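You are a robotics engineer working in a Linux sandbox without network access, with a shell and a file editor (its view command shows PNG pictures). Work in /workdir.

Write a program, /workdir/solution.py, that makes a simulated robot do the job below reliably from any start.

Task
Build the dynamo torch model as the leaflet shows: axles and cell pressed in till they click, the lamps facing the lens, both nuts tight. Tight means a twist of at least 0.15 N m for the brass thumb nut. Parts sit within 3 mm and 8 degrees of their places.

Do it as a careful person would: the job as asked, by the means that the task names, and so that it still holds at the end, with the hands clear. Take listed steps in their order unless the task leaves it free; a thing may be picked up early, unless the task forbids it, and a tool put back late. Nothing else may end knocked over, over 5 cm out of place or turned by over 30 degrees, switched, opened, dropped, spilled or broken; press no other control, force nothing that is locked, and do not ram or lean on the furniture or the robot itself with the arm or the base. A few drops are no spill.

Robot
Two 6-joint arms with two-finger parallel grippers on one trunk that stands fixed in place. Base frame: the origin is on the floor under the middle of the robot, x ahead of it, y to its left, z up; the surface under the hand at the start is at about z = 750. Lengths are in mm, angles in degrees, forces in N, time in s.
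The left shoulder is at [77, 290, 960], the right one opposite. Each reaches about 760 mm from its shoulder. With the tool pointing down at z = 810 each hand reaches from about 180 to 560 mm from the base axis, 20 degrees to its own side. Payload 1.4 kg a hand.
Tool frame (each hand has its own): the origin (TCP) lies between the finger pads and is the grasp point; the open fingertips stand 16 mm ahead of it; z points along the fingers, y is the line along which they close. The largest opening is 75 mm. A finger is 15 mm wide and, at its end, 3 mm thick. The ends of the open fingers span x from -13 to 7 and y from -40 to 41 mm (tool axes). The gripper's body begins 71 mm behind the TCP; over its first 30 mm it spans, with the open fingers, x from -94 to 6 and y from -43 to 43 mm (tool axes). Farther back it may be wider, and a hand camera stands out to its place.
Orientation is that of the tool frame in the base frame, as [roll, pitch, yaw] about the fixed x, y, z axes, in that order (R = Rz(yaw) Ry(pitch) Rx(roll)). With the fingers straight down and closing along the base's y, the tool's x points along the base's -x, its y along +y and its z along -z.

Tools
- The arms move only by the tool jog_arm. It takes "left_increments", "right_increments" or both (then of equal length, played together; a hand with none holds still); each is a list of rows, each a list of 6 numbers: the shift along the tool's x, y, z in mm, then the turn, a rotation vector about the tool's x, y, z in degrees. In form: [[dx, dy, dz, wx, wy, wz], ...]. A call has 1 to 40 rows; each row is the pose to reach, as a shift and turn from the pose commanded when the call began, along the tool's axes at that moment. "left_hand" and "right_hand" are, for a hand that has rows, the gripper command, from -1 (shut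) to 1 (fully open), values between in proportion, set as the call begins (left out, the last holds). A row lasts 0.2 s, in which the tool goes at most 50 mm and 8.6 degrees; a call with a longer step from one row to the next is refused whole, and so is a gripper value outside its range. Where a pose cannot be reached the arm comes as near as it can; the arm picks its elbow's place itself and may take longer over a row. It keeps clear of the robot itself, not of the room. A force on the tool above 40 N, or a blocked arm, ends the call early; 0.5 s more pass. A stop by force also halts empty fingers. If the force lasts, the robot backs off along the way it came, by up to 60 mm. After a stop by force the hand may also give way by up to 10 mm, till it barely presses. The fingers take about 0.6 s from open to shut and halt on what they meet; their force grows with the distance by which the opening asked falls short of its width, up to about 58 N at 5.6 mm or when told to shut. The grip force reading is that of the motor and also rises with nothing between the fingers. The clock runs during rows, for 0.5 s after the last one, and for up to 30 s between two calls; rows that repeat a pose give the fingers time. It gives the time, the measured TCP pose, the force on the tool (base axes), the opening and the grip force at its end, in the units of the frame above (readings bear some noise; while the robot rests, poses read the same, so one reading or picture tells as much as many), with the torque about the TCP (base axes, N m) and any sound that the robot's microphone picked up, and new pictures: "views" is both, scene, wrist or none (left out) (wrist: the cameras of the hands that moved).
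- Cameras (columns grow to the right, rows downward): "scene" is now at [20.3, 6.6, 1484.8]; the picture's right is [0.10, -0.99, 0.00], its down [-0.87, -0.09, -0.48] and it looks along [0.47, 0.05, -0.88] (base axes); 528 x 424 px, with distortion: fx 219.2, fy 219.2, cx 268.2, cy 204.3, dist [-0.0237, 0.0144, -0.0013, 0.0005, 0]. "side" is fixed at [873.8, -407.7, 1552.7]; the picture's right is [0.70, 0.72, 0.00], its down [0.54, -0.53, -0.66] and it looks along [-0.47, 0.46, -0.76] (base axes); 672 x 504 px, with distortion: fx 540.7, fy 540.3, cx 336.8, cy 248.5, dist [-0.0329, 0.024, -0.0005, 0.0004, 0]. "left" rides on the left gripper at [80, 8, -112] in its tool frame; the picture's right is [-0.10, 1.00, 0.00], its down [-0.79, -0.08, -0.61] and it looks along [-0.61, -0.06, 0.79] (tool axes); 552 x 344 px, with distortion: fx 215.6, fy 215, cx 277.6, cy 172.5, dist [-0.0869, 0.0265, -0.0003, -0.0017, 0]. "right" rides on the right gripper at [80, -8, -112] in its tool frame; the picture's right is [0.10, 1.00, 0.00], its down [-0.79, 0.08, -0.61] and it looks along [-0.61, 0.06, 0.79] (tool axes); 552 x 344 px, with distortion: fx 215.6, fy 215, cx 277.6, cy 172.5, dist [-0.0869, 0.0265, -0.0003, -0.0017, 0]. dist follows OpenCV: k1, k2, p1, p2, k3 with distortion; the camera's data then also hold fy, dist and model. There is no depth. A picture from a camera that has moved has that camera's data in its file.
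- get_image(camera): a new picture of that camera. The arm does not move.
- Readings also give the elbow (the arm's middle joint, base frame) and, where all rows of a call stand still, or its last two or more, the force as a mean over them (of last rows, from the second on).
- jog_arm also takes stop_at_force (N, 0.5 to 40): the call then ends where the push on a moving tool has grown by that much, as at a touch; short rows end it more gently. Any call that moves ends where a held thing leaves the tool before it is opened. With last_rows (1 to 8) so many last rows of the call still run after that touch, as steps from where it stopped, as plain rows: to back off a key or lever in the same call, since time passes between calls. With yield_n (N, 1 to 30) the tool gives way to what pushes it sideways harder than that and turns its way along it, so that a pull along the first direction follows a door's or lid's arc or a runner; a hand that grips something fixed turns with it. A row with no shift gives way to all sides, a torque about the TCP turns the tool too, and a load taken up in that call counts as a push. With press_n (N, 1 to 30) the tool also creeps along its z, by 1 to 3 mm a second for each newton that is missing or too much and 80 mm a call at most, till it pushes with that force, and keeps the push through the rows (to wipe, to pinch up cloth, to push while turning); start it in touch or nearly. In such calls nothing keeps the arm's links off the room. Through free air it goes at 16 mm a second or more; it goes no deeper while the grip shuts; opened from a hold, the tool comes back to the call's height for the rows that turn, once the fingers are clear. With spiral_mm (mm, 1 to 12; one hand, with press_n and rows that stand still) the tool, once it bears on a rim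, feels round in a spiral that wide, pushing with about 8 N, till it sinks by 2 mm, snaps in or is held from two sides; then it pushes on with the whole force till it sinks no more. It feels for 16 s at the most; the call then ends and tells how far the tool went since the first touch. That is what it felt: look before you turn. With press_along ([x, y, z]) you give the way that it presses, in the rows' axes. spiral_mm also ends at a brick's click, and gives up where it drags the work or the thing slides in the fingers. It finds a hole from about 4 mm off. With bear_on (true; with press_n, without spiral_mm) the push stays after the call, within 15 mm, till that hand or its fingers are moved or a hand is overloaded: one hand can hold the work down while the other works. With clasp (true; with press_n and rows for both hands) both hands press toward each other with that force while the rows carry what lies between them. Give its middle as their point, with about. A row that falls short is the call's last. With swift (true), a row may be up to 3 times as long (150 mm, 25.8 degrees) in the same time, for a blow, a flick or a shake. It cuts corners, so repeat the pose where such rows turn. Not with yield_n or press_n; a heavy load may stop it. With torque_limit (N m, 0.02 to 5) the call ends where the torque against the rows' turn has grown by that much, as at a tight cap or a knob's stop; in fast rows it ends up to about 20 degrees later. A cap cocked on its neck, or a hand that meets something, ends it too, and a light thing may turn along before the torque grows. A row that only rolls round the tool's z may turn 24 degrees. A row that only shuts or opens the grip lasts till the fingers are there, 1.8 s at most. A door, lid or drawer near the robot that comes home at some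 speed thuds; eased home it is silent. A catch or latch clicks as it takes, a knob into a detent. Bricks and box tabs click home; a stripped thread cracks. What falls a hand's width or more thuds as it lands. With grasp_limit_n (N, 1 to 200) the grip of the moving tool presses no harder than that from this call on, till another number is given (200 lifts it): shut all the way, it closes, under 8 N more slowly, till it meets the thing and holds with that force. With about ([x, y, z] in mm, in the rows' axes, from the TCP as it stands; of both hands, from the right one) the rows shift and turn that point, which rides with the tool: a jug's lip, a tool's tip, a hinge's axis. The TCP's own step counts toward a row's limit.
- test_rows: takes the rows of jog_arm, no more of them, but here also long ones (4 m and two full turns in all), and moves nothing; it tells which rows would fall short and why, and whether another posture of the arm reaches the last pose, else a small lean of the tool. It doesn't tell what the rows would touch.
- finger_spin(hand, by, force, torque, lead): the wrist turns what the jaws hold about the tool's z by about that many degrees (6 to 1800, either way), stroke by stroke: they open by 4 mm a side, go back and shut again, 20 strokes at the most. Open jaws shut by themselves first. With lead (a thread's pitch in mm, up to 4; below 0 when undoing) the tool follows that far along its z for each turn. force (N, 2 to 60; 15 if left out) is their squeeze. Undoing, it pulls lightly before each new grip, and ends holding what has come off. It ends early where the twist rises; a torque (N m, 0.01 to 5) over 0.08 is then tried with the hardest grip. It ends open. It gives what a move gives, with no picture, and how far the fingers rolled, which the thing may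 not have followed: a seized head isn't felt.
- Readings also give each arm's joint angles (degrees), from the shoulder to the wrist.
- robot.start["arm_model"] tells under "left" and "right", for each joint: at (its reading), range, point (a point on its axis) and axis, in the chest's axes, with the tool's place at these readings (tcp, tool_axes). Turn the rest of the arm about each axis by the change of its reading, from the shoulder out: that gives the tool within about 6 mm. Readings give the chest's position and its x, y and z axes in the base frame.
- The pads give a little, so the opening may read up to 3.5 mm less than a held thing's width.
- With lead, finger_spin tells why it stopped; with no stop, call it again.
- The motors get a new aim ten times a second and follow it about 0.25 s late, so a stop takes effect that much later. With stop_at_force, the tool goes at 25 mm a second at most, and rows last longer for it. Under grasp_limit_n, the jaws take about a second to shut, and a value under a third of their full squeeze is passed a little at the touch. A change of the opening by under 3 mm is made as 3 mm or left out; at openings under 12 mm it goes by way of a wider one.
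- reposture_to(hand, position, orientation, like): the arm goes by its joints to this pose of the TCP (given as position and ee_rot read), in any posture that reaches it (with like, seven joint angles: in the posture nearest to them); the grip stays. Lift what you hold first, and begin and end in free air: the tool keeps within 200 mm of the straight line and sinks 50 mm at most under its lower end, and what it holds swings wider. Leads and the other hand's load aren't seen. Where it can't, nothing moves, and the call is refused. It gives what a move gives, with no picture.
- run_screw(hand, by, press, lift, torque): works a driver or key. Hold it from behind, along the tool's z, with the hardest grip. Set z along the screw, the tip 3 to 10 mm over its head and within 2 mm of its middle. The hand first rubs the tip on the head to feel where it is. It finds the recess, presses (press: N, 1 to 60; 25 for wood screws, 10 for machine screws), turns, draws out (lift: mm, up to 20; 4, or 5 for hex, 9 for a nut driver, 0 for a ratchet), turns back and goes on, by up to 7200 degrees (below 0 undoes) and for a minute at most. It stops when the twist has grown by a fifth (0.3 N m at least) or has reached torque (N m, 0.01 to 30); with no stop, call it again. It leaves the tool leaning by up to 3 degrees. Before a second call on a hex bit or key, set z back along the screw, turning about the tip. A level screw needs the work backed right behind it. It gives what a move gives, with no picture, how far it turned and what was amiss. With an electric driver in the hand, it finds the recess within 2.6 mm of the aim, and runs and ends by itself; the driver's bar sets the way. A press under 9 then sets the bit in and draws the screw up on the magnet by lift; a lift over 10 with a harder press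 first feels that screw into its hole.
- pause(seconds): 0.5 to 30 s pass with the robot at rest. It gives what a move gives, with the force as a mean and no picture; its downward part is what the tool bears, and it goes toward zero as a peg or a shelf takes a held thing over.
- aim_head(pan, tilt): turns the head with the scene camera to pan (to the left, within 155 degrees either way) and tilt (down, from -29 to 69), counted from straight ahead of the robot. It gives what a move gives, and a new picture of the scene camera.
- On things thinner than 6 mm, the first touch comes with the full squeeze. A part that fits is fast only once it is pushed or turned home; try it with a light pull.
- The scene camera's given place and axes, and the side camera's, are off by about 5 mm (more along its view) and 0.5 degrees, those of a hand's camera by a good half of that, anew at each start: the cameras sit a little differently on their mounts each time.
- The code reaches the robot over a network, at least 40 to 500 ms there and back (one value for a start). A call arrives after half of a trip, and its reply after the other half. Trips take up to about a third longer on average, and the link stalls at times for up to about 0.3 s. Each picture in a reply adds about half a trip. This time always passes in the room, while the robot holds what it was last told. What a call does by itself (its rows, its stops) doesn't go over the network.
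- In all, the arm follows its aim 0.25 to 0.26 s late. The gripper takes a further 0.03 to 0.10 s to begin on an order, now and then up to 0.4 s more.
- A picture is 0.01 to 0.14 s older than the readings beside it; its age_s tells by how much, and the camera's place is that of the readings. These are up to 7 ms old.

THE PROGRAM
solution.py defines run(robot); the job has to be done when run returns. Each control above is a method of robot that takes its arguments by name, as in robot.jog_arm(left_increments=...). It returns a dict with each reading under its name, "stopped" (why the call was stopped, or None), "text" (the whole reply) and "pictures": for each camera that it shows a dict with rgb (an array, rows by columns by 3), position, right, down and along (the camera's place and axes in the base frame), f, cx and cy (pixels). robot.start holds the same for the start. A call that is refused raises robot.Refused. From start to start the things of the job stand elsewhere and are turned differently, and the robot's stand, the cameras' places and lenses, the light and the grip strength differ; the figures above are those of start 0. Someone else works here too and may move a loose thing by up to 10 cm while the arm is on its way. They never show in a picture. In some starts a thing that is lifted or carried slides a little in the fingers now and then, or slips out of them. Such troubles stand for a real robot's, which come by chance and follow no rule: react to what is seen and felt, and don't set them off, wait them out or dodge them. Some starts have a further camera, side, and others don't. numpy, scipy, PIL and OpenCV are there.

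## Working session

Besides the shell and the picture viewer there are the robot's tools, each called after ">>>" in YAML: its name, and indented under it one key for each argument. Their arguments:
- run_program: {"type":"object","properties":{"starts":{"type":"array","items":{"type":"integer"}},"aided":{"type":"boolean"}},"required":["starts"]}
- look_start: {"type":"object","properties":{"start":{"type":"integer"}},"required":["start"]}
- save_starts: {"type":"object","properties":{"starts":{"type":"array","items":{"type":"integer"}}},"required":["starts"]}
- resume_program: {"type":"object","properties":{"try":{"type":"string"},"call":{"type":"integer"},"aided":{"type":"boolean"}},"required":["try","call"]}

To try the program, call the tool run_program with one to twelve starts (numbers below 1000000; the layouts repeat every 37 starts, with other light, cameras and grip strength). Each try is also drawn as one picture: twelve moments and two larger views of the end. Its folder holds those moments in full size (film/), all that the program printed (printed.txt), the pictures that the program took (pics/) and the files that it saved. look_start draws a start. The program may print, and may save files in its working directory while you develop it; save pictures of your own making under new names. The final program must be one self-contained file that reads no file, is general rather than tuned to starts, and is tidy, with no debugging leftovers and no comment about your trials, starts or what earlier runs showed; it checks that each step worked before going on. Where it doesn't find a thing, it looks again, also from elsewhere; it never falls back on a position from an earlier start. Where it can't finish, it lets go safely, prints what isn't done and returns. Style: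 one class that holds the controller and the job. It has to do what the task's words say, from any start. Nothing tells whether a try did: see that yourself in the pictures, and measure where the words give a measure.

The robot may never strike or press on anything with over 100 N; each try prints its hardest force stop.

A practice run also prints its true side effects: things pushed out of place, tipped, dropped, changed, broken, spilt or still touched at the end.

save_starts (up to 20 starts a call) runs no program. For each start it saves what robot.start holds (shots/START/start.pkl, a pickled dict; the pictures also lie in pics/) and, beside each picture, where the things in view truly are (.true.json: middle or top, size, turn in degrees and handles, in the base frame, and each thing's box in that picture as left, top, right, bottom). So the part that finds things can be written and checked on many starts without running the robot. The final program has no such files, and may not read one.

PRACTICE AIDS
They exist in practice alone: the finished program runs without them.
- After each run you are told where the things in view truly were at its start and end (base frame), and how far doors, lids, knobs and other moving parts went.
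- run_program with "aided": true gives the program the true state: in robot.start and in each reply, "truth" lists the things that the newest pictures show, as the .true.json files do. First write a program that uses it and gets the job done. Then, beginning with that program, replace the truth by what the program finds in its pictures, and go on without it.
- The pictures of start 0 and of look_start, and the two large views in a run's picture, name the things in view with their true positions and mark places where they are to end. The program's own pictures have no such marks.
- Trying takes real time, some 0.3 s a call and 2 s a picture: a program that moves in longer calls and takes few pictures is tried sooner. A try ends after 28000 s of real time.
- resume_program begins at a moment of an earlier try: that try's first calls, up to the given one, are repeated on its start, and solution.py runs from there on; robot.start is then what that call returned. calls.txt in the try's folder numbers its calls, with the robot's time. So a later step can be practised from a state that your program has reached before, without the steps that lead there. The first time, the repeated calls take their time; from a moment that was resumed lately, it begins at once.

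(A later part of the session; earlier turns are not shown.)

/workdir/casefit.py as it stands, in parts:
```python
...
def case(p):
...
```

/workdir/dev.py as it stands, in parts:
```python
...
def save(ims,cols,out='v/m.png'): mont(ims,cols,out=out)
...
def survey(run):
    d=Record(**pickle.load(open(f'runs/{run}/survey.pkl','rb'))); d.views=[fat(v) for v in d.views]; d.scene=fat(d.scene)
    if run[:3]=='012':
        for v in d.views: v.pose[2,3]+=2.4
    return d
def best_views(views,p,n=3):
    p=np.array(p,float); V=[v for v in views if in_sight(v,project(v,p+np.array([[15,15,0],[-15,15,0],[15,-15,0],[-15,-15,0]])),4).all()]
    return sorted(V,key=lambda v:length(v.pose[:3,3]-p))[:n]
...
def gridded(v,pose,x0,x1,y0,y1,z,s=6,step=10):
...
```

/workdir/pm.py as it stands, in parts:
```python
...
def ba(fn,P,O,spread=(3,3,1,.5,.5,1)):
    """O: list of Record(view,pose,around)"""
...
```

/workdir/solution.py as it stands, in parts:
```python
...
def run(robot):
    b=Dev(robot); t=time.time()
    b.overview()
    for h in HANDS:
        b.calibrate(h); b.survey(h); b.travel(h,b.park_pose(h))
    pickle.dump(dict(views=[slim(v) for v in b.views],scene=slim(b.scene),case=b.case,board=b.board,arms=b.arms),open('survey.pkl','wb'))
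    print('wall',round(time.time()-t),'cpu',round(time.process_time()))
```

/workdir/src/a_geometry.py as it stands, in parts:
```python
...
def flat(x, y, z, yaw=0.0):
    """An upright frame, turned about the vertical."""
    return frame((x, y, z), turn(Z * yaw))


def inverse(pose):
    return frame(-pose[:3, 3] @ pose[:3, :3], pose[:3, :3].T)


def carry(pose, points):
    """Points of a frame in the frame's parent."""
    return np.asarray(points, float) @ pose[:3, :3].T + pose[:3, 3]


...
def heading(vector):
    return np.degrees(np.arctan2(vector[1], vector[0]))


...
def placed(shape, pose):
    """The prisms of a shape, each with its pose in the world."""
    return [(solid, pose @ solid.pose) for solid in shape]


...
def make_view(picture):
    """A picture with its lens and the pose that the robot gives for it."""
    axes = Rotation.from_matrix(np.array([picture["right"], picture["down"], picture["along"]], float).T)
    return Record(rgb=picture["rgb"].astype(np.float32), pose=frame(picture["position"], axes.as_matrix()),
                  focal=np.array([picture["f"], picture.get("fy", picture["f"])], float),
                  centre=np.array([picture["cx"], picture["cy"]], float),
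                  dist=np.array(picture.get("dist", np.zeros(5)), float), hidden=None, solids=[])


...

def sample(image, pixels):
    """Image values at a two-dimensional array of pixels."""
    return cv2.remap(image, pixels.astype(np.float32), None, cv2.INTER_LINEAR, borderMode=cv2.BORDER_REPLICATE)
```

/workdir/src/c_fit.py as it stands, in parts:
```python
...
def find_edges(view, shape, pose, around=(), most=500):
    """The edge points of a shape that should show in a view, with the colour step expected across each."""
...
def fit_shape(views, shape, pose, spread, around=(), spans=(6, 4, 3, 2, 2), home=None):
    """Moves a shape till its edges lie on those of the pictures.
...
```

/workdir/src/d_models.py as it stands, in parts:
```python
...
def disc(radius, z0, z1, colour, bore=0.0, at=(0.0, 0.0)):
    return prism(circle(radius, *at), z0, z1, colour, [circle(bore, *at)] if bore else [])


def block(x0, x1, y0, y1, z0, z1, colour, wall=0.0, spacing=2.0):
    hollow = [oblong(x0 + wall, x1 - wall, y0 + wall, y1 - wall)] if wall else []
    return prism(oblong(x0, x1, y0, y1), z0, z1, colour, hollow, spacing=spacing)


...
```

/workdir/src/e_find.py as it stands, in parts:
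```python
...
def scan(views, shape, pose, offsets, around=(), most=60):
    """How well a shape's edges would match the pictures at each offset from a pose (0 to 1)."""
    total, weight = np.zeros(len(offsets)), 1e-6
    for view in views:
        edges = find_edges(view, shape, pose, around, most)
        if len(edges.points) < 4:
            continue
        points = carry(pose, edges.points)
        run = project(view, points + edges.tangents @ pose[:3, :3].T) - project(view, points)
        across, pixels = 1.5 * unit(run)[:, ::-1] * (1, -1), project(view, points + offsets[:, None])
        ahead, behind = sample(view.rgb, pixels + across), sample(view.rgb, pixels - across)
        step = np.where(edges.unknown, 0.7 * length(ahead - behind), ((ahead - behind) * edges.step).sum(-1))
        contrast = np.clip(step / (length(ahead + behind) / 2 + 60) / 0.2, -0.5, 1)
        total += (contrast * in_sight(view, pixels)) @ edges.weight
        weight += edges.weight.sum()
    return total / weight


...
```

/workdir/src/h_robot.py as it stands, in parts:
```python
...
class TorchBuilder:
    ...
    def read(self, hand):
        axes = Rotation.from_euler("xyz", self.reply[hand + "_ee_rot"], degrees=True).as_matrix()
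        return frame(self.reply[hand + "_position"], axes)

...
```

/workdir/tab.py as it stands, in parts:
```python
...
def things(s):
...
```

```bash
cd /workdir && cat src/f_space.py src/h_robot.py
```

```text
# ---------------------------------------------------------------- the hand and the room that it needs

FINGERTIP = 16.0
FINGER_FACE = np.array([(7, 16), (-6, 16), (-25, -3), (-54, -33), (-95, -49), (-95, -70), (7, -70)], float)
MAP_CORNER, MAP_SIZE = np.array([0.0, -800.0]), (900, 1600)
TIGHT, ROOMY = (1.5, 3, 8, 38), (4, 8, 16, 48)


def finger_points(face, opening):
    """Points on the inner and outer sides of both fingers, over (x, z) points of a finger's face."""
    thick = np.clip(0.168 * (7 - face[:, 0]) + 0.36 * (FINGERTIP - face[:, 1]) - 2.5, 3, 28)
    return np.array([np.c_[face[:, 0], side * (opening / 2 + out * thick), face[:, 1]]
                     for side in (-1, 1) for out in (0, 1)])


def face_samples(spacing, z0, z1):
    """Points that cover a band of a finger's face."""
    points = []
    for z in np.linspace(z0, z1, int(np.ceil((z1 - z0) / spacing)) + 1):
        far = np.interp(z, FINGER_FACE[5:0:-1, 1], FINGER_FACE[5:0:-1, 0])
        points += [(x, z) for x in np.linspace(far, 7, int(np.ceil((7 - far) / spacing)) + 1)]
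    return np.array(points)


def box_points(*spans, spacing):
    """Points that cover the surface of a box."""
    axes = [np.linspace(low, high, int(np.ceil((high - low) / spacing)) + 1) for low, high in spans]
    points = np.stack(np.meshgrid(*axes), -1).reshape(-1, 3)
    return points[(points[:, :, None] == np.array(spans)).any((1, 2))]


TIP_SAMPLES, FINGER_SAMPLES = face_samples(6.5, -4, FINGERTIP), face_samples(11, -49, -10)
BODY_POINTS = np.vstack([box_points((-94, 6), (-43, 43), (-101, -71), spacing=30),
                         box_points((68, 92), (-20, 20), (-124, -100), spacing=24),
                         np.linspace((60, 0, -120), (0, 0, -140), 5)])


def hand_points(opening, load=()):
    """Points of the hand in the tool's frame, grouped by the margin that they need: tips, fingers and load, body."""
    return [finger_points(TIP_SAMPLES, opening).reshape(-1, 3),
            np.vstack([finger_points(FINGER_SAMPLES, opening).reshape(-1, 3), np.reshape(load, (-1, 3))]),
            np.vstack([BODY_POINTS, finger_points(FINGER_FACE[-2:], opening).reshape(-1, 3)])]


def hand_mask(view, tool, opening):
    """The pixels of a wrist picture that the hand covers."""
    mask = np.zeros(view.rgb.shape[:2], np.uint8)
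    fingers = finger_points(np.delete(FINGER_FACE, 4, 0) * (1, 1), opening).reshape(2, -1, 3)
    palm = box_points((-94, 10), (-50, 50), (-80, -62), spacing=15)
    for points in (*fingers, palm):
        cv2.fillConvexPoly(mask, cv2.convexHull(np.round(project(view, carry(tool, points))).astype(np.int32)), 1)
    return cv2.dilate(mask, np.ones((5, 5), np.uint8)) > 0


def corners_of(solid, pose):
    return carry(pose, np.vstack([np.c_[solid.start, np.full(len(solid.start), z)]
                                  for z in (solid.low[2], solid.high[2])]))


def height_map(solids):
    """The height of what stands on each square millimetre, in tenths of a millimetre."""
    heights = np.full(MAP_SIZE[::-1], 10 * TABLE_TOP, np.int16)
    for corners, solid, pose in sorted(((corners_of(*s), *s) for s in solids), key=lambda item: item[0][:, 2].max()):
        flat_points = np.round((corners[:, :2] - MAP_CORNER) * 8).astype(np.int32)
        if abs(pose[2, 2]) > 0.99:
            loops = np.split(flat_points[:len(solid.start)], solid.breaks)
        else:
            loops = [cv2.convexHull(flat_points)]
        cv2.fillPoly(heights, loops, int(10 * corners[:, 2].max()), shift=3)
    return {0: heights}


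def height_at(maps, points, margin=0):
    """The greatest height within a margin of each point."""
    if margin not in maps:
        size = 2 * int(margin) + 1
        brush = cv2.getStructuringElement(cv2.MORPH_ELLIPSE if margin < 20 else cv2.MORPH_RECT, (size, size))
        maps[margin] = cv2.dilate(maps[0], brush)
    u = np.clip((points[..., 0] - (MAP_CORNER[0] - 0.5)).astype(np.int32), 0, MAP_SIZE[0] - 1)
    v = np.clip((points[..., 1] - (MAP_CORNER[1] - 0.5)).astype(np.int32), 0, MAP_SIZE[1] - 1)
    return maps[margin][v, u] * np.float32(0.1)


def clearance(maps, chain, poses, groups, margins):
    """How far the hand and wrist stay above everything at each pose, less their margins."""
    least = np.full(len(poses), np.inf)
    joints = forward(chain, backward(chain, poses))[1]
    wrist = np.stack([joints[:, 3], joints[:, 5], joints[:, 5] + 1.5 * (joints[:, 4] - joints[:, 5]),
                      poses[:, :3] @ (-44, 0, -120, 1)], 1)
    for group, margin, lift in zip(groups, margins, TIGHT):
        alive = np.flatnonzero(least > -10)
        for batch in np.array_split(alive, 1 + len(alive) // 1500):
            local = np.c_[group, np.ones(len(group))].astype(np.float32)
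            points = local @ poses[batch, :3].transpose(0, 2, 1).astype(np.float32)
            least[batch] = np.minimum(least[batch], (points[..., 2] - height_at(maps, points, margin)).min(1) - lift)
    return np.minimum(least, (wrist[..., 2] - height_at(maps, wrist, margins[3])).min(1) - TIGHT[3])


# ---------------------------------------------------------------- the controller and the job

HANDS = ("left", "right")
ON_LEVEL = (10, 10, 0.01, 0.01, 0.01, 3)


class Setback(Exception):
    """A step did not work out; it may be tried again."""


class TorchBuilder:
    """Calibrates both arms on the case, finds the parts and fits them in the leaflet's order."""

    def __init__(self, robot):
        self.robot, self.reply = robot, robot.start
        self.arms = {hand: self.make_arm(hand) for hand in HANDS}
        self.case = self.board = self.maps = None
        self.parts, self.views = [], []

    def make_arm(self, hand):
        read = self.read(hand)
        return Record(chain=make_chain(self.robot.start, hand), errors=np.zeros(len(ERROR_SPREAD)), aim=read,
                      mount=inverse(read) @ make_view(self.robot.start["pictures"][hand]).pose,
                      side=1 if hand == "left" else -1, doubt=45.0, part=None)

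    # ------------------------------------------------------------ readings

    def read(self, hand):
        axes = Rotation.from_euler("xyz", self.reply[hand + "_ee_rot"], degrees=True).as_matrix()
        return frame(self.reply[hand + "_position"], axes)

    def angles(self, hand):
        return backward(self.arms[hand].chain, self.read(hand))

    def tool(self, hand):
        """The tool's true pose."""
        arm = self.arms[hand]
        return true_tool(arm.chain, arm.errors, self.angles(hand))

    def opening(self, hand):
        return self.reply[hand + "_gripper_width"]

    def look(self, hand):
        """A new picture of a wrist camera, with its true pose."""
        arm = self.arms[hand]
        self.reply = {**self.reply, **self.robot.get_image(camera=hand)}
        view, tool = make_view(self.reply["pictures"][hand]), self.tool(hand)
        view.pose, view.hand, view.tool = tool @ nudge(arm.mount, arm.errors[MOUNT]), hand, tool
        view.angles, view.opening = self.angles(hand), self.opening(hand)
        view.hidden = hand_mask(view, tool, view.opening)
        return view

    # ------------------------------------------------------------ the room

    def solids(self, without=None):
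        """All that is known to be on the table."""
        found = placed(BOARD, self.board) + placed(CASE, self.case)
        for part in self.parts:
            if part is not without and part.pose is not None and part.hand is None:
                found += placed(part.kind.shape, part.pose)
        return found

    def map_room(self, without=None):
        self.maps = height_map(self.solids(without) + placed(CLUTTER, self.board) + placed([STAND], np.eye(4)))

    # ------------------------------------------------------------ moving

    def send(self, hand, aims, **options):
        """One call that commands the read poses in turn."""
        arm = self.arms[hand]
        steps = inverse(arm.aim) @ np.array(aims)
        rows = np.c_[steps[:, :3, 3], turn_of(steps)]
        self.reply = self.robot.jog_arm(**{hand + "_increments": rows.round(3).tolist()}, **options)
        arm.aim = self.read(hand) if self.reply["stopped"] else aims[-1]

    def follow(self, hand, path, stride=30.0):
        """Moves through a dense path of motor angles, in rows of even length."""
        arm = self.arms[hand]
        poses = forward(arm.chain, np.vstack([backward(arm.chain, arm.aim), path]))[0]
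        turns = length(turn_of(poses[1:, :3, :3] @ poses[:-1, :3, :3].transpose(0, 2, 1)))
        far = np.cumsum(np.maximum(length(np.diff(poses[:, :3, 3], axis=0)) / stride, turns / 6.5))
        marks = np.linspace(0, far[-1], int(far[-1]) + 2)[1:]
        every = np.vstack([backward(arm.chain, arm.aim), path])
        rows = np.stack([np.interp(marks, np.r_[0, far], column) for column in every.T], 1)
        aims = list(forward(arm.chain, rows)[0])
        for first in range(0, len(aims), 24):
            self.send(hand, aims[first:first + 24] + aims[-1:] * (first + 24 >= len(aims)))
            if self.reply["stopped"]:
                raise Setback(f"the {hand} arm was stopped: {self.reply['stopped']}")

    def load_points(self, hand):
        part = self.arms[hand].part
        return () if part is None else carry(part.grip, part.kind.points)

    def route(self, hand, start, goal, opening):
        """A path of true poses that rises just enough to clear everything, or None."""
        arm = self.arms[hand]
        groups = hand_points(opening, self.load_points(hand))
        shares = np.linspace(0, 1, 8)[:, None]
        best = None
        for first in (0, 15, 30, 50, 75, 100, 130, 170):
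            for last in (0, 15, 30, 50, 75, 100, 130, 170):
                if best is not None and first + last >= best[0]:
                    break
                up = frames(start[:3, 3] + shares * first * Z, start[:3, :3])
                down = frames(goal[:3, 3] + shares[::-1] * last * Z, goal[:3, :3])
                if joint_room(arm.chain, arm.errors, np.array([up[-1], down[0]])).min() < 0:
                    continue
                ends = motor_angles(arm.chain, arm.errors, np.array([up[-1], down[0]]))
                count = 2 + int(np.abs(ends[1] - ends[0]).max() / 1.5)
                across = true_tool(arm.chain, arm.errors, np.linspace(*ends, count))
                if clearance(self.maps, arm.chain, across, groups, ROOMY).min() > 6 + arm.doubt:
                    best = first + last, np.vstack([up, across, down])
        return None if best is None else best[1]

    def travel(self, hand, goal):
        """Goes to a true pose, over everything on the table."""
        arm, start, opening = self.arms[hand], self.tool(hand), self.opening(hand)
        path = self.route(hand, start, goal, opening)
        if path is None:
            middle = frame((330, 230 * arm.side, 980), DOWN)
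            legs = self.route(hand, start, middle, opening), self.route(hand, middle, goal, opening)
            if any(leg is None for leg in legs):
                raise Setback(f"no free way for the {hand} arm")
            path = np.vstack(legs)
        self.follow(hand, motor_angles(arm.chain, arm.errors, path))

    def settle(self, hand, goal, within=0.7, tries=5):
        """Corrects the soft arm's aim till the tool rests at a true pose."""
        arm = self.arms[hand]
        wanted = motor_angles(arm.chain, arm.errors, goal)
        for _ in range(tries):
            miss = gap(goal, self.tool(hand))
            if length(miss[:3]) < within and length(miss[3:]) < within:
                return
            aim = backward(arm.chain, arm.aim) + np.clip(wanted - self.angles(hand), -2, 2)
            self.send(hand, [forward(arm.chain, aim)[0]])

    def park_pose(self, hand):
        side = self.arms[hand].side
        return frame((290, 500 * side, 1000), turn(Z * 40 * side) @ DOWN)

    def viewpoints(self, hand, target, distance):
        """Free and reachable tool poses from which the wrist camera sees a point ahead of the fingers."""
        arm = self.arms[hand]
        yaw, pitch, roll, slant = (values.ravel() for values in np.meshgrid(
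            np.arange(-120, 121, 15), np.arange(-25, 51, 12.5), (-30, -15, 0, 15, 30), (11, 21)))
        axes = spin(Z, yaw + heading(target - arm.chain.points[0])) @ spin(Y, -pitch) @ spin(X, roll) @ DOWN
        poses = frames(target - (axes @ (arm.mount[:3, 3] + distance * spin(Y, -slant) @ Z)[..., None])[..., 0], axes)
        poses = poses[joint_room(arm.chain, arm.errors, poses) > 5]
        groups = hand_points(self.opening(hand), self.load_points(hand))
        return poses[clearance(self.maps, arm.chain, poses, groups, ROOMY) > 8 + arm.doubt]

    # ------------------------------------------------------------ getting to know the scene

    def overview(self):
        """Parks the arms and finds the case and the board with the head camera."""
        for hand, arm in self.arms.items():
            self.follow(hand, np.linspace(self.angles(hand), backward(arm.chain, self.park_pose(hand)), 40))
        for pan, tilt in ((10, 62), (25, 55), (-10, 55)):
            view = make_view(self.robot.aim_head(pan=pan, tilt=tilt)["pictures"]["scene"])
            case = find_case([view], (), ON_LEVEL)
            board = find_board(view, placed(CASE, case.pose) + placed([STAND], np.eye(4)))
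            self.note("overview", view=view, case=case, board=board)
            if min(case.share, board.share) > 0.25:
                self.case, self.board = case.pose, board.pose
                return self.map_room()
        raise Setback("the case was not found")

    def calibrate(self, hand):
        """Learns an arm's errors from pictures of the case, taken in postures that differ as much as they can."""
        arm, sightings, visited = self.arms[hand], [], []
        for number in range(14):
            target = carry(self.case, ((0, -70, 70)[number % 3], 10, FLOOR))
            poses = self.viewpoints(hand, target, (310, 270, 230)[min(number // 3, 2)])
            eyes = unit(poses[:, :3] @ arm.mount[:, 3] - target)
            poses = poses[eyes[:, 2] > (0.85 if number < 2 else 0.65)]
            angles = motor_angles(arm.chain, arm.errors, poses)
            if visited:
                novelty = length((angles[:, None] - visited) * (1.5, 1.5, 1.5, 1, 1.3, 0.5)).min(1)
                merit = np.minimum(novelty, 25 + 10 * number) - 0.05 * length(angles - visited[-1])
            else:
                merit = -poses[:, 2, 2]
            self.travel(hand, poses[merit.argmax()])
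            visited.append(self.angles(hand))
            view, around, spread = self.look(hand), placed(BOARD[:1], self.board), (15, 15, 15, 4, 4, 4)
            fit = fit_shape([view], CASE, self.case, spread, around, (10, 8, 6, 4, 3, 2, 2))
            if fit.share < 0.6:
                fit = max(fit, find_case([view], around, spread), key=lambda f: f.share)
            self.note("calibrate", view=view, fit=fit)
            if fit.share > 0.5:
                sightings.append(Record(angles=view.angles, seen=inverse(view.pose) @ fit.pose, view=view))
                arm.errors = fit_errors(arm.chain, arm.errors, arm.mount, sightings, self.case)
                arm.doubt = max(0, 40 - 8 * len(sightings))
        for sighting in sightings:
            sighting.view.pose = self.case @ inverse(sighting.seen)
            self.views.append(sighting.view)
        self.note("calibrated", hand=hand, sightings=sightings)

    def look_at(self, hand, target, distance, earlier=()):
        """A picture of a point, from a direction that adds to the earlier pictures."""
        arm = self.arms[hand]
        poses = self.viewpoints(hand, target, distance)
        if not len(poses):
            return None
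        eyes = unit(poses[:, :3] @ arm.mount[:, 3] - target)
        moves = np.abs(motor_angles(arm.chain, arm.errors, poses) - self.angles(hand)).max(1)
        merit = -0.5 * np.abs(np.degrees(np.arccos(eyes[:, 2])) - 30) - 0.1 * moves
        if earlier:
            known = unit(np.array([view.pose[:3, 3] for view in earlier]) - target)
            merit += np.minimum(np.degrees(np.arccos(np.clip(eyes @ known.T, -1, 1))).min(1), 45)
        self.travel(hand, poses[merit.argmax()])
        return self.look(hand)

    def survey(self, hand):
        """Pictures of the half of the board that is on a hand's side, and of the table round it."""
        side = self.arms[hand].side
        for x, y in ((-140, 110), (-130, 340), (10, 360), (140, 330), (150, 120)):
            target, pair = carry(self.board, (x, y * side, 0)), []
            for _ in range(2):
                view = self.look_at(hand, target, 250, pair) or self.look_at(hand, target, 310, pair)
                pair += [view] * (view is not None)
            self.views += pair

    def note(self, what, **facts):
        pass
```

```bash
cd /workdir && cat dev.py devrun.py pm.py solution.py tab.py cu.py
```

```text
import glob,pickle,json,sys,time,copy
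import numpy as np,cv2
np.set_printoptions(precision=2,suppress=True,linewidth=170)
for f in sorted(glob.glob('/workdir/src/*.py')): exec(compile(open(f).read(),f,'exec'))
from mont import mont
def draw(view,items,s=3,box=None,g=.8,dots=True):
    """items: list of (shape,pose[,around])"""
    H,W=view.rgb.shape[:2]; x0,y0,x1,y1=box or (0,0,W,H)
    M=np.array([[s,0,-x0*s],[0,s,-y0*s]],float)
    im=cv2.warpAffine(np.ascontiguousarray((255*(np.clip(view.rgb[:,:,::-1],0,255)/255)**g).astype(np.uint8)),M,(int((x1-x0)*s),int((y1-y0)*s)),flags=cv2.INTER_CUBIC)
    for k,it in enumerate(items):
        e=find_edges(view,*it,most=5000)
        for u in project(view,carry(it[1],e.points)):
            cv2.circle(im,(int((u[0]-x0)*s*16),int((u[1]-y0)*s*16)),12 if s>2 else 6,[(0,255,255),(255,0,255),(0,255,0),(0,0,255)][k%4],-1,cv2.LINE_AA,4)
    return im
def around_pt(view,p,r):
    u=project(view,np.array(p,float)); return (int(u[0]-r),int(u[1]-r),int(u[0]-r)+2*r,int(u[1]-r)+2*r)
def save(ims,cols,out='v/m.png'): mont(ims,cols,out=out)
def fat(d):
    v=Record(**d); v.rgb=v.rgb.astype(np.float32); v.hidden=None if v.hidden is None else np.unpackbits(v.hidden,axis=1)[:,:v.rgb.shape[1]]>0; return v
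def survey(run):
    d=Record(**pickle.load(open(f'runs/{run}/survey.pkl','rb'))); d.views=[fat(v) for v in d.views]; d.scene=fat(d.scene)
    if run[:3]=='012':
        for v in d.views: v.pose[2,3]+=2.4
    return d
def best_views(views,p,n=3):
    p=np.array(p,float); V=[v for v in views if in_sight(v,project(v,p+np.array([[15,15,0],[-15,15,0],[15,-15,0],[-15,-15,0]])),4).all()]
    return sorted(V,key=lambda v:length(v.pose[:3,3]-p))[:n]
def ortho(v,mid,reach,cell,z):
    g=make_grid(mid,reach,cell)+Z*z; u=project(v,g); im=sample(v.rgb,u)*in_sight(v,u,0)[...,None]
    return np.ascontiguousarray(np.clip(im[::-1,::-1,::-1],0,255).astype(np.uint8))

def gridded(v,pose,x0,x1,y0,y1,z,s=6,step=10):
    xs=np.arange(x0,x1,1/s); ys=np.arange(y1,y0,-1/s); P=carry(pose,np.stack(np.broadcast_arrays(xs[None],ys[:,None],float(z)),-1))
    im=cv2.remap(v.rgb,project(v,P).astype(np.float32),None,cv2.INTER_CUBIC); im=np.ascontiguousarray((255*(np.clip(im[...,::-1],0,255)/255)**.8).astype(np.uint8))
    for x in range(int(np.ceil(x0/step))*step,x1,step):
        for y in range(int(np.ceil(y0/step))*step,y1,step): cv2.drawMarker(im,(int((x-x0)*s),int((y1-y)*s)),(255,0,0) if x and y else (0,0,255),0,5)
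        if x%(2*step)==0: cv2.putText(im,str(x),(int((x-x0)*s)-8,10),0,.35,(255,0,0))
    for y in range(int(np.ceil(y0/step))*step,y1,step): cv2.putText(im,str(y),(0,int((y1-y)*s)+3),0,.35,(255,0,0))
    return im
"""dev harness: runs src/*.py with logging"""
import glob,pickle,time,os,sys,traceback
import numpy as np,cv2
cv2.setNumThreads(1)
np.set_printoptions(precision=2,suppress=True,linewidth=170)
for f in sorted(glob.glob('/workdir/src/*.py')): exec(compile(open(f).read(),f,'exec'))
def slim(v):
    d=dict(vars(v)); d['rgb']=np.clip(d['rgb'],0,255).astype(np.uint8); d['hidden']=None if d['hidden'] is None else np.packbits(d['hidden'],axis=1); return d
def fat(d):
    v=Record(**d); v.rgb=v.rgb.astype(np.float32); v.hidden=None if v.hidden is None else np.unpackbits(v.hidden,axis=1)[:,:v.rgb.shape[1]]>0; return v
from dev import *
from tab import things
SIDEWAYS=frame(axes=np.array([Y,Z,X]).T)  # prism z along part x, prism x along part y
def stub(r,x0,x1,c,y,z): return prism(circle(r,y,z),x0,x1,c,pose=SIDEWAYS)
def arc(r,a0,a1,n): a=np.radians(np.linspace(a0,a1,n)); return r*np.c_[np.cos(a),np.sin(a)]
def lever(g):
    o=np.vstack([arc(g.rb,np.degrees(np.arcsin(g.w/g.rb)),360-np.degrees(np.arcsin(g.w/g.rb)),16),arc(g.ri,-np.degrees(np.arcsin(g.w/g.ri)),-g.a,9),arc(g.ro,-g.a,-np.degrees(np.arcsin(g.w/g.ro)),9),arc(g.w,-90,90,7)+(g.l,0)])
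    return [prism(o,0,10,'orange',[circle(g.rh)],pose=flat(0,0,0,200))]
M={
'toothed lever':(lever,dict(rb=11.5,w=7,ri=69.5,ro=82.5,a=53.5,l=118,rh=4.4),(53,0)),
'copper coil':(lambda g:[disc(g.r,0,g.f,'grey'),disc(g.rc,g.f,11-g.f,'copper'),disc(g.r,11-g.f,11,'grey'),disc(g.r1,11,11.05,'copper',g.r2),disc(g.rh,11,11.1,'hole')],dict(r=22,f=1.6,rc=20,r1=18.5,r2=8.5,rh=4.3),(0,0)),
'black pinion':(lambda g:[disc(g.r,0,24,'black'),disc(g.rh,24,24.1,'hole')],dict(r=10.8,rh=4.3),(0,0)),
'short white pinion':(lambda g:[disc(g.r,0,14,'white',g.rh)],dict(r=10.8,rh=4.3),(0,0)),
'model flywheel':(lambda g:[disc(g.r,0,12,'steel'),disc(g.rh,12,12.1,'steel')],dict(r=27,rh=4.3),(0,0)),
'yellow gear':(lambda g:[disc(g.r,0,g.h,'yellow'),disc(g.hub,g.h,19,'yellow',g.rh)],dict(r=39.5,h=8,hub=10,rh=4.3),(0,0)),
'spacer sleeve':(lambda g:[disc(g.r,0,48,'black'),disc(g.rh,48,48.1,'hole')],dict(r=8,rh=3.4),(0,0)),
'red switch block':(lambda g:[block(-g.a,g.a,-g.b,g.b,0,g.h,'red')],dict(a=12,b=7,h=20),(0,0)),
'lamp board':(lambda g:[block(-g.f,g.f,-25,25,0,g.fh,'black'),block(g.p0,g.p1,-g.pw,g.pw,g.fh,40,'green')]+[stub(g.lr,g.p1,g.lx,'white',y,g.lz) for y in(-g.ly,0,g.ly)],dict(f=5,fh=11,p0=-1.5,p1=1.5,pw=25,lr=4,lx=11.5,lz=25,ly=15),(-3.5,0)),
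'model reflector':(lambda g:[block(-10,10,-25,25,0,36,'steel')]+[s for y in(-g.ly,0,g.ly) for s in(stub(g.R,10,10.1,'steel',y,g.lz),stub(g.r,-10.1,-10,'steel',y,g.lz))],dict(ly=15,lz=25,R=7,r=3),(0,0)),
'model lens':(lambda g:[block(-g.t,g.t,-g.w,g.w,0,g.h,'amber')],dict(t=2.5,w=25,h=40),(0,0)),
'clear cover':(lambda g:[prism(oblong(-g.l,g.l,-g.w,g.w,g.c),0,5,'glass',[circle(g.rh,x,0) for x in(-g.hx,g.hx)])],dict(l=110,w=27,c=12,rh=3.6,hx=95.5),(0,0)),
'steel axle':(lambda g:[disc(g.r,0,g.h,'steel'),disc(g.ro,0,g.ch,'board',g.ri)],dict(r=4,h=54,ro=7.5,ri=4.8,ch=16),(0,0)),
}
COLOURS['hole']=(15,15,15)
def anchor(shape,pts):
    out=np.zeros((len(pts),4)); best=np.full(len(pts),1e9)
    for k,s in enumerate(shape):
        q=carry(inverse(s.pose),pts); d=q[:,None,:2]-s.start; sh=np.clip((d*s.side).sum(2)/(s.side**2).sum(1),0,1); e=length(d-sh[...,None]*s.side); j=e.argmin(1); n=np.arange(len(pts))
        zf=(q[:,2]-s.low[2])/(s.high[2]-s.low[2]); e=e[n,j]+np.abs(zf-np.clip(zf,0,1))*(s.high[2]-s.low[2])
        m=e<best; best[m]=e[m]; out[m]=np.c_[np.full(len(pts),k),j,sh[n,j],zf][m]
    return out
def points(shape,A):
    out=np.zeros((len(A),3))
    for k,s in enumerate(shape):
        m=A[:,0]==k; j=np.minimum(A[m,1].astype(int),len(s.start)-1); out[m]=carry(s.pose,np.c_[s.start[j]+s.side[j]*A[m,2:3],s.low[2]+A[m,3]*(s.high[2]-s.low[2])])
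    return out
def ba(fn,P,O,spread=(3,3,1,.5,.5,1)):
    """O: list of Record(view,pose,around)"""
    K=list(P); mk=lambda P:fn(Record(**P))
    for o in O: o.home=o.pose
    pr=np.diag(np.array(spread,float)**-2)
    for span in (4,3,3,2,2,2):
        sh=mk(P); pert=[mk({**P,k:P[k]+.01}) for k in K]; H=np.eye(len(K))*3; b=np.zeros(len(K)); keep=[]
        for o in O:
            v=o.view; e=find_edges(v,sh,o.pose,o.around,most=3000); pts,ac,con=measure_edges(e,o.pose,span); miss,cl=edge_offsets(con,span)
            A=anchor(sh,e.points); Jp=pixel_jacobian(v,pts,ac,o.pose[:3,3]); p0=points(sh,A)
            Jk=np.stack([np.clip((((points(s,A)-p0)/.01)@o.pose[:3,:3].T*Jp[:,:3]).sum(1),-3,3) for s in pert],1)
            w=e.weight*cl/(1+(miss/(span/2.5))**2)**2; o.share=(e.weight*cl*np.exp(-(miss/1.2)**2)).sum()/e.weight.sum()
            Hpp=(Jp.T*w)@Jp+pr; Hpk=(Jp.T*w)@Jk; bp=Jp.T@(w*miss)+pr@gap(o.home,o.pose); Hi=np.linalg.inv(Hpp)
            H+=(Jk.T*w)@Jk-Hpk.T@Hi@Hpk; b+=Jk.T@(w*miss)-Hpk.T@Hi@bp; keep.append((Hi,bp,Hpk))
        d=np.linalg.solve(H,b)
        for o,(Hi,bp,Hpk) in zip(O,keep): o.pose=nudge(o.pose,Hi@(bp-Hpk@d))
        for k,x in zip(K,d): P[k]+=x
    return P
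if __name__=='__main__':
    D=[]
    for run in('012_start0','012_start6','012_start9','012_start32'):
        d=survey(run); T=things(int(run[9:])); tc=[t for k,t in T.items() if 'case' in k[0]][0]; D.append((d,T,d.case@inverse(flat(*tc['centre'][:2],760,tc['yaw']))))
    ims=[]
    for name,(fn,P,off) in M.items():
        O=[]
        for d,T,W in D:
            for k,t in T.items():
                if k[0]==name and t['tilt']==0:
                    p=W@flat(*k[1][:2],t['foot_top_z'][0],t['yaw'])@frame((*off,0)); ar=placed(BOARD[:1]+(BOARD[6:] if 'lens' in name or 'cover' in name else []),d.board)+placed(CASE,d.case)
                    for v in best_views(d.views,W[:3]@[*k[1],1],5):
                        sh=fn(Record(**P)); G=make_grid((0,0),(6,6),1.5).reshape(-1,3); q=frame(G[scan([v],sh,p,G,ar).argmax()])@p
                        f=fit_shape([v],sh,q,(3,3,.5,.3,.3,1),ar,(3,2,2))
                        if f.share>.35 and f.count>15: O.append(Record(view=v,pose=f.pose,around=ar))
        if not O: print(name,'none'); continue
        ba(fn,P,O); print(name,len(O),'%.2f'%np.mean([o.share for o in O]),{k:round(float(x),1) for k,x in P.items()})
        O.sort(key=lambda o:length(o.view.pose[:3,3]-o.pose[:3,3]))
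        r={'toothed lever':80,'clear cover':100,'yellow gear':48}.get(name,32)
        for o in O[:2]: ims.append(draw(o.view,[(fn(Record(**P)),o.pose,o.around)],112/r,around_pt(o.view,carry(o.pose,(-off[0],0,12)),r))[::-1,::-1].copy())
    save(ims,7)
import os; os.environ['OPENBLAS_NUM_THREADS']='1'
exec(open('/workdir/devrun.py').read())
class Dev(TorchBuilder):
    def note(s,what,**f):
        if what=='overview': print('overview',f['case'].share,f['board'].share,f['case'].pose[:3,3],f['board'].pose[:3,3]); s.scene=f['view']
        if what=='calibrate': s.sh=getattr(s,'sh',[])+[round(f['fit'].share,2)]
        if what=='calibrated':
            a=s.arms[f['hand']]; m=sighting_misses(a.chain,a.errors,a.mount,f['sightings'],s.case); print(f['hand'],np.array(s.sh),'rms',m.std(0)); s.sh=[]
def run(robot):
    b=Dev(robot); t=time.time()
    b.overview()
    for h in HANDS:
        b.calibrate(h); b.survey(h); b.travel(h,b.park_pose(h))
    pickle.dump(dict(views=[slim(v) for v in b.views],scene=slim(b.scene),case=b.case,board=b.board,arms=b.arms),open('survey.pkl','wb'))
    print('wall',round(time.time()-t),'cpu',round(time.process_time()))
import json,glob,sys
def things(s):
    out={}
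    for c in ['scene','side','left','right']:
        try: d=json.load(open(f'shots/{s}/pics/000_{c}.true.json'))
        except Exception as e: continue
        for k in d:
            if k not in('time_s','things'): print('extra',k,d[k])
        for t in d['things']:
            key=(t['name'],tuple(t.get('centre',t.get('top',[]))))
            out[key]=t
    return out
if __name__=='__main__':
  for s in sys.argv[1:]:
    print('== start',s,[f.split('_')[-1] for f in glob.glob(f'shots/{s}/pics/*.png')])
    for k,t in sorted(things(s).items()):
        print('  ',{a:b for a,b in t.items() if a!='box'})
from dev import *
def loadrun(run):
    log=pickle.load(open(f'runs/{run}/log.pkl','rb')); V=[]
    for r in log:
        if not r.get('pictures') or r['tag'] is None: continue
        for h in('left','right'):
            if h in r['pictures']:
                v=make_view(r['pictures'][h]); v.nom=v.pose.copy(); v.r={k:x for k,x in r.items() if k!='pictures'}; v.h=h; v.run=run; v.tag=r['tag']; V.append(v)
    st=pickle.load(open(f'shots/{int(run.split("start")[1])%37}/start.pkl','rb'))
    from tab import things
    T=things(int(run.split('start')[1])%37)
    for v in V:
        v.name=None
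        for k,t in T.items():
            if np.abs(np.array(k[1])-v.tag).max()<2: v.name=k[0]; v.truth=t
    return V
if __name__=='__main__':
    names=sys.argv[1].split(','); r=int(sys.argv[2]); s=float(sys.argv[3]); ims=[]
    for run in sys.argv[5:] or ['009_start26','009_start15','009_start29','009_start7']:
        V=loadrun(run)
        for v in V:
            if any(n in str(v.name) for n in names):
                ims.append(draw(v,[],s,around_pt(v,v.tag,r))[::-1,::-1].copy())
    save(ims,int(sys.argv[4]))
```

```bash
cd /workdir; cat mont.py; rm -f V.pkl V2.pkl; df -h /workdir | tail -1; ls runs | tail -30
```

```text
import sys,cv2,numpy as np
def mont(files,cols,s=1,rot=False,out='v/m.png',crop=None):
    ims=[]
    for f in files:
        im=cv2.imread(f) if isinstance(f,str) else f
        if crop: im=im[crop[1]:crop[3],crop[0]:crop[2]]
        if rot: im=im[::-1,::-1]
        im=cv2.resize(im,None,fx=s,fy=s,interpolation=cv2.INTER_CUBIC if s>1 else cv2.INTER_AREA)
        if isinstance(f,str): cv2.putText(im,f.split('/')[-1][:-4],(2,12),0,.45,(0,255,255),1)
        ims.append(im)
    H=max(i.shape[0] for i in ims); W=max(i.shape[1] for i in ims)
    rows=-(-len(ims)//cols); M=np.zeros((rows*H,cols*W,3),np.uint8)
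    for k,i in enumerate(ims): M[k//cols*H:k//cols*H+i.shape[0],k%cols*W:k%cols*W+i.shape[1]]=i
    cv2.imwrite(out,M)
if __name__=='__main__':
    import argparse
    p=argparse.ArgumentParser(); p.add_argument('f',nargs='+'); p.add_argument('-c',type=int,default=2); p.add_argument('-s',type=float,default=1); p.add_argument('-r',action='store_true'); p.add_argument('-o',default='v/m.png'); p.add_argument('-k',type=int,nargs=4)
    a=p.parse_args(); mont(a.f,a.c,a.s,a.r,a.o,a.k)
/dev/vda        252G  2.1G   80G   3% /
002_start1
004_start1
005_start1
006_start1
007_start1
008_start19
008_start3
009_start15
009_start26
009_start29
009_start7
010_start3
011_start3
012_start0
012_start32
012_start6
012_start9
```

View /workdir/start0/pics/000_side.png

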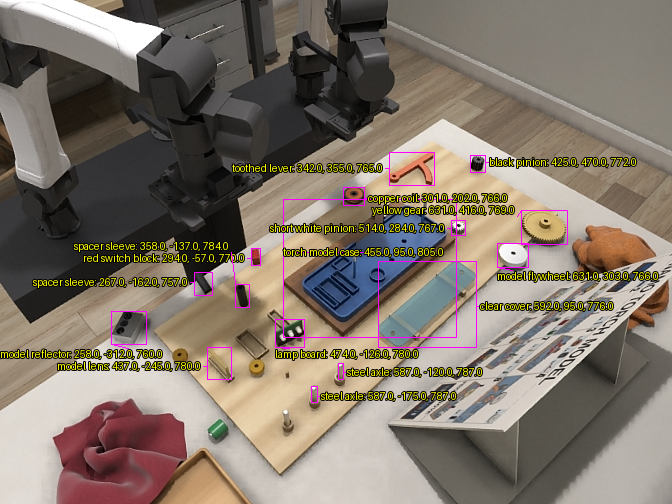

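```bash
cd /workdir && python - <<'E'
import re,glob
for f in glob.glob('src/*.py'):
    s=open(f).read()
    s=s.replace('sample(view.rgb,','sample(view,')
    s=s.replace('rgb=picture["rgb"].astype(np.float32), pose','rgb=np.ascontiguousarray(picture["rgb"]), gain=np.ones(3, np.float32),\n                  pose')
    s=s.replace('''def sample(image, pixels):
    """Image values at a two-dimensional array of pixels."""
    return cv2.remap(image, pixels.astype(np.float32), None, cv2.INTER_LINEAR, borderMode=cv2.BORDER_REPLICATE)''','''def sample(view, pixels):
    """The balanced colours at a two-dimensional array of pixels."""
    pixels = pixels.astype(np.float32)
    return cv2.remap(view.rgb, pixels, None, cv2.INTER_LINEAR, borderMode=cv2.BORDER_REPLICATE) * view.gain''')
    open(f,'w').write(s)
for f in ('dev.py','devrun.py'):
    s=open(f).read()
    s=s.replace("v.rgb=v.rgb.astype(np.float32); ","v.gain=d.get('gain',np.ones(3,np.float32)); ").replace('sample(v.rgb,u)','sample(v,u)')
    open(f,'w').write(s)
E
cat > t15.py <<'E'
from pm import *
# refit the board outline and fixtures
def board(g):
    return [block(g.x0,g.x1,g.y0,g.y1,-10,0,'board',spacing=6),
      *(disc(g.ro,0,g.ch,'board',g.ri,(g.cx,y)) for y in (g.c1,g.c2,g.c3)),
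      *(block(g.hx0,g.hx1,y-h,y+h,0,g.hh,'board',g.w) for y,h in ((g.a,g.ah),(g.b,g.bh),(g.c,g.chh)))]
ims=[]
for run in('012_start0','012_start9'):
    d=survey(run); print(d.board[:3,3],heading(d.board[:3,0]))
    for p in ((-18,-275,0),(110,-260,0)):
        v=best_views(d.views,carry(d.board,p),1)[0]
        ims.append(gridded(v,d.board,p[0]-60,p[0]+70,p[1]-115,p[1]+80,0 if p[0]>0 else 10,s=3))
save(ims,4)
E
python t15.py
```

```text
[451.5   96.94 760.  ] 0.010655361663879882
[353.    46.73 760.  ] 0.05537551551721698
```

View /workdir/v/m.png

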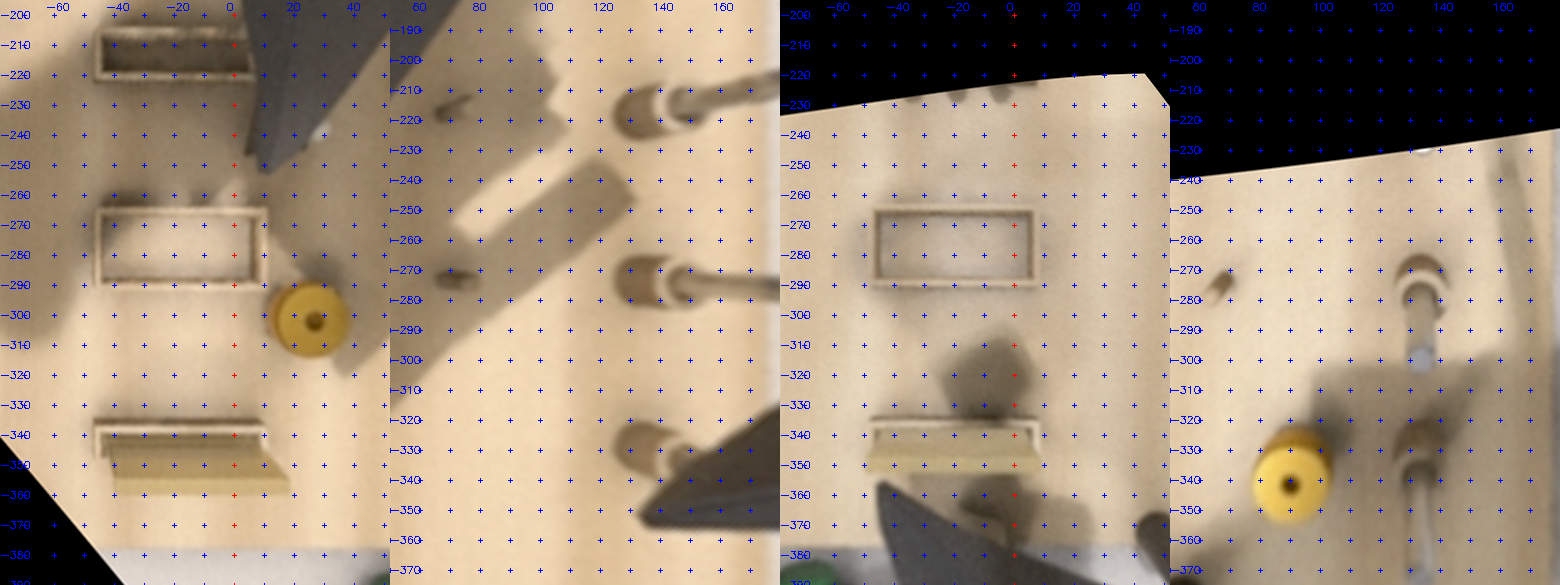

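```bash
cd /workdir && cat > t15.py <<'E'
from pm import *
def board(g):
    return [block(g.x0,g.x1,g.y0,g.y1,-10,0,'board',spacing=6),
      *(disc(g.ro,0,g.ch,'board',g.ri,(g.cx,y)) for y in (g.c1,g.c2,g.c3)),
      *(block(g.hx0,g.hx1,y-h,y+h,0,g.hh,'board',g.w) for y,h in ((g.a,g.ah),(g.b,g.bh),(g.c,g.chh)))]
P=dict(x0=-160,x1=175,y0=-375,y1=375,ro=8.6,ri=5.6,ch=16,cx=132,c1=-215,c2=-270,c3=-325,hx0=-46.5,hx1=10.5,hh=10,w=2.5,a=-214,ah=8.5,b=-275,bh=13.5,c=-340,chh=6)
O=[]
for run in('012_start0','012_start9','012_start6','012_start32'):
    d=survey(run); T=things(int(run[9:])); tc=[t for k,t in T.items() if 'case' in k[0]][0]; W=d.case@inverse(flat(*tc['centre'][:2],760,tc['yaw']))
    le=[t for k,t in T.items() if 'lens' in k[0]][0]; B=W@flat(le['centre'][0]+18,le['centre'][1]+340,760)
    ar=placed(CASE,d.case)+placed([STAND],np.eye(4))
    f=fit_shape(d.views,BOARD,d.board,(10,10,.01,.01,.01,3),ar)
    print(gap(B,d.board),gap(B,f.pose),f.share)
    O+=[Record(view=v,pose=B,around=ar) for v in d.views[14:24]+d.views[38:]]
O=[o for o in O if len(find_edges(o.view,board(Record(**P)),o.pose,o.around).points)>10]
ba(board,P,O,(.5,.5,.3,.05,.05,.05)); print({k:round(float(x),1) for k,x in P.items()})
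E
time python t15.py
```

```text
[ 2.28 -0.91 -0.    0.    0.   -0.15] [ 1.36  0.44 -0.    0.    0.   -0.17] 0.30224627323350844
[ 1.72 -1.65 -0.   -0.    0.   -0.1 ] [ 1.35  0.91 -0.    0.   -0.   -0.25] 0.30911950723328113
[ 2.34 -3.34 -0.    0.    0.   -0.05] [ 1.25  0.63 -0.    0.01  0.   -0.39] 0.30518032976956794
[ 4.67  1.69  0.    0.    0.   -0.42] [ 2.26  0.59 -0.   -0.    0.   -0.39] 0.2864625348358892
{'x0': -162.8, 'x1': 176.8, 'y0': -377.2, 'y1': 378.5, 'ro': 8.6, 'ri': 5.7, 'ch': 16.3, 'cx': 132.3, 'c1': -215.5, 'c2': -270.6, 'c3': -325.8, 'hx0': -46.9, 'hx1': 10.6, 'hh': 9.0, 'w': 2.3, 'a': -211.0, 'ah': 8.3, 'b': -275.8, 'bh': 13.6, 'c': -341.1, 'chh': 6.1}
real	0m13.829s
user	0m13.834s
sys	0m0.120s
```

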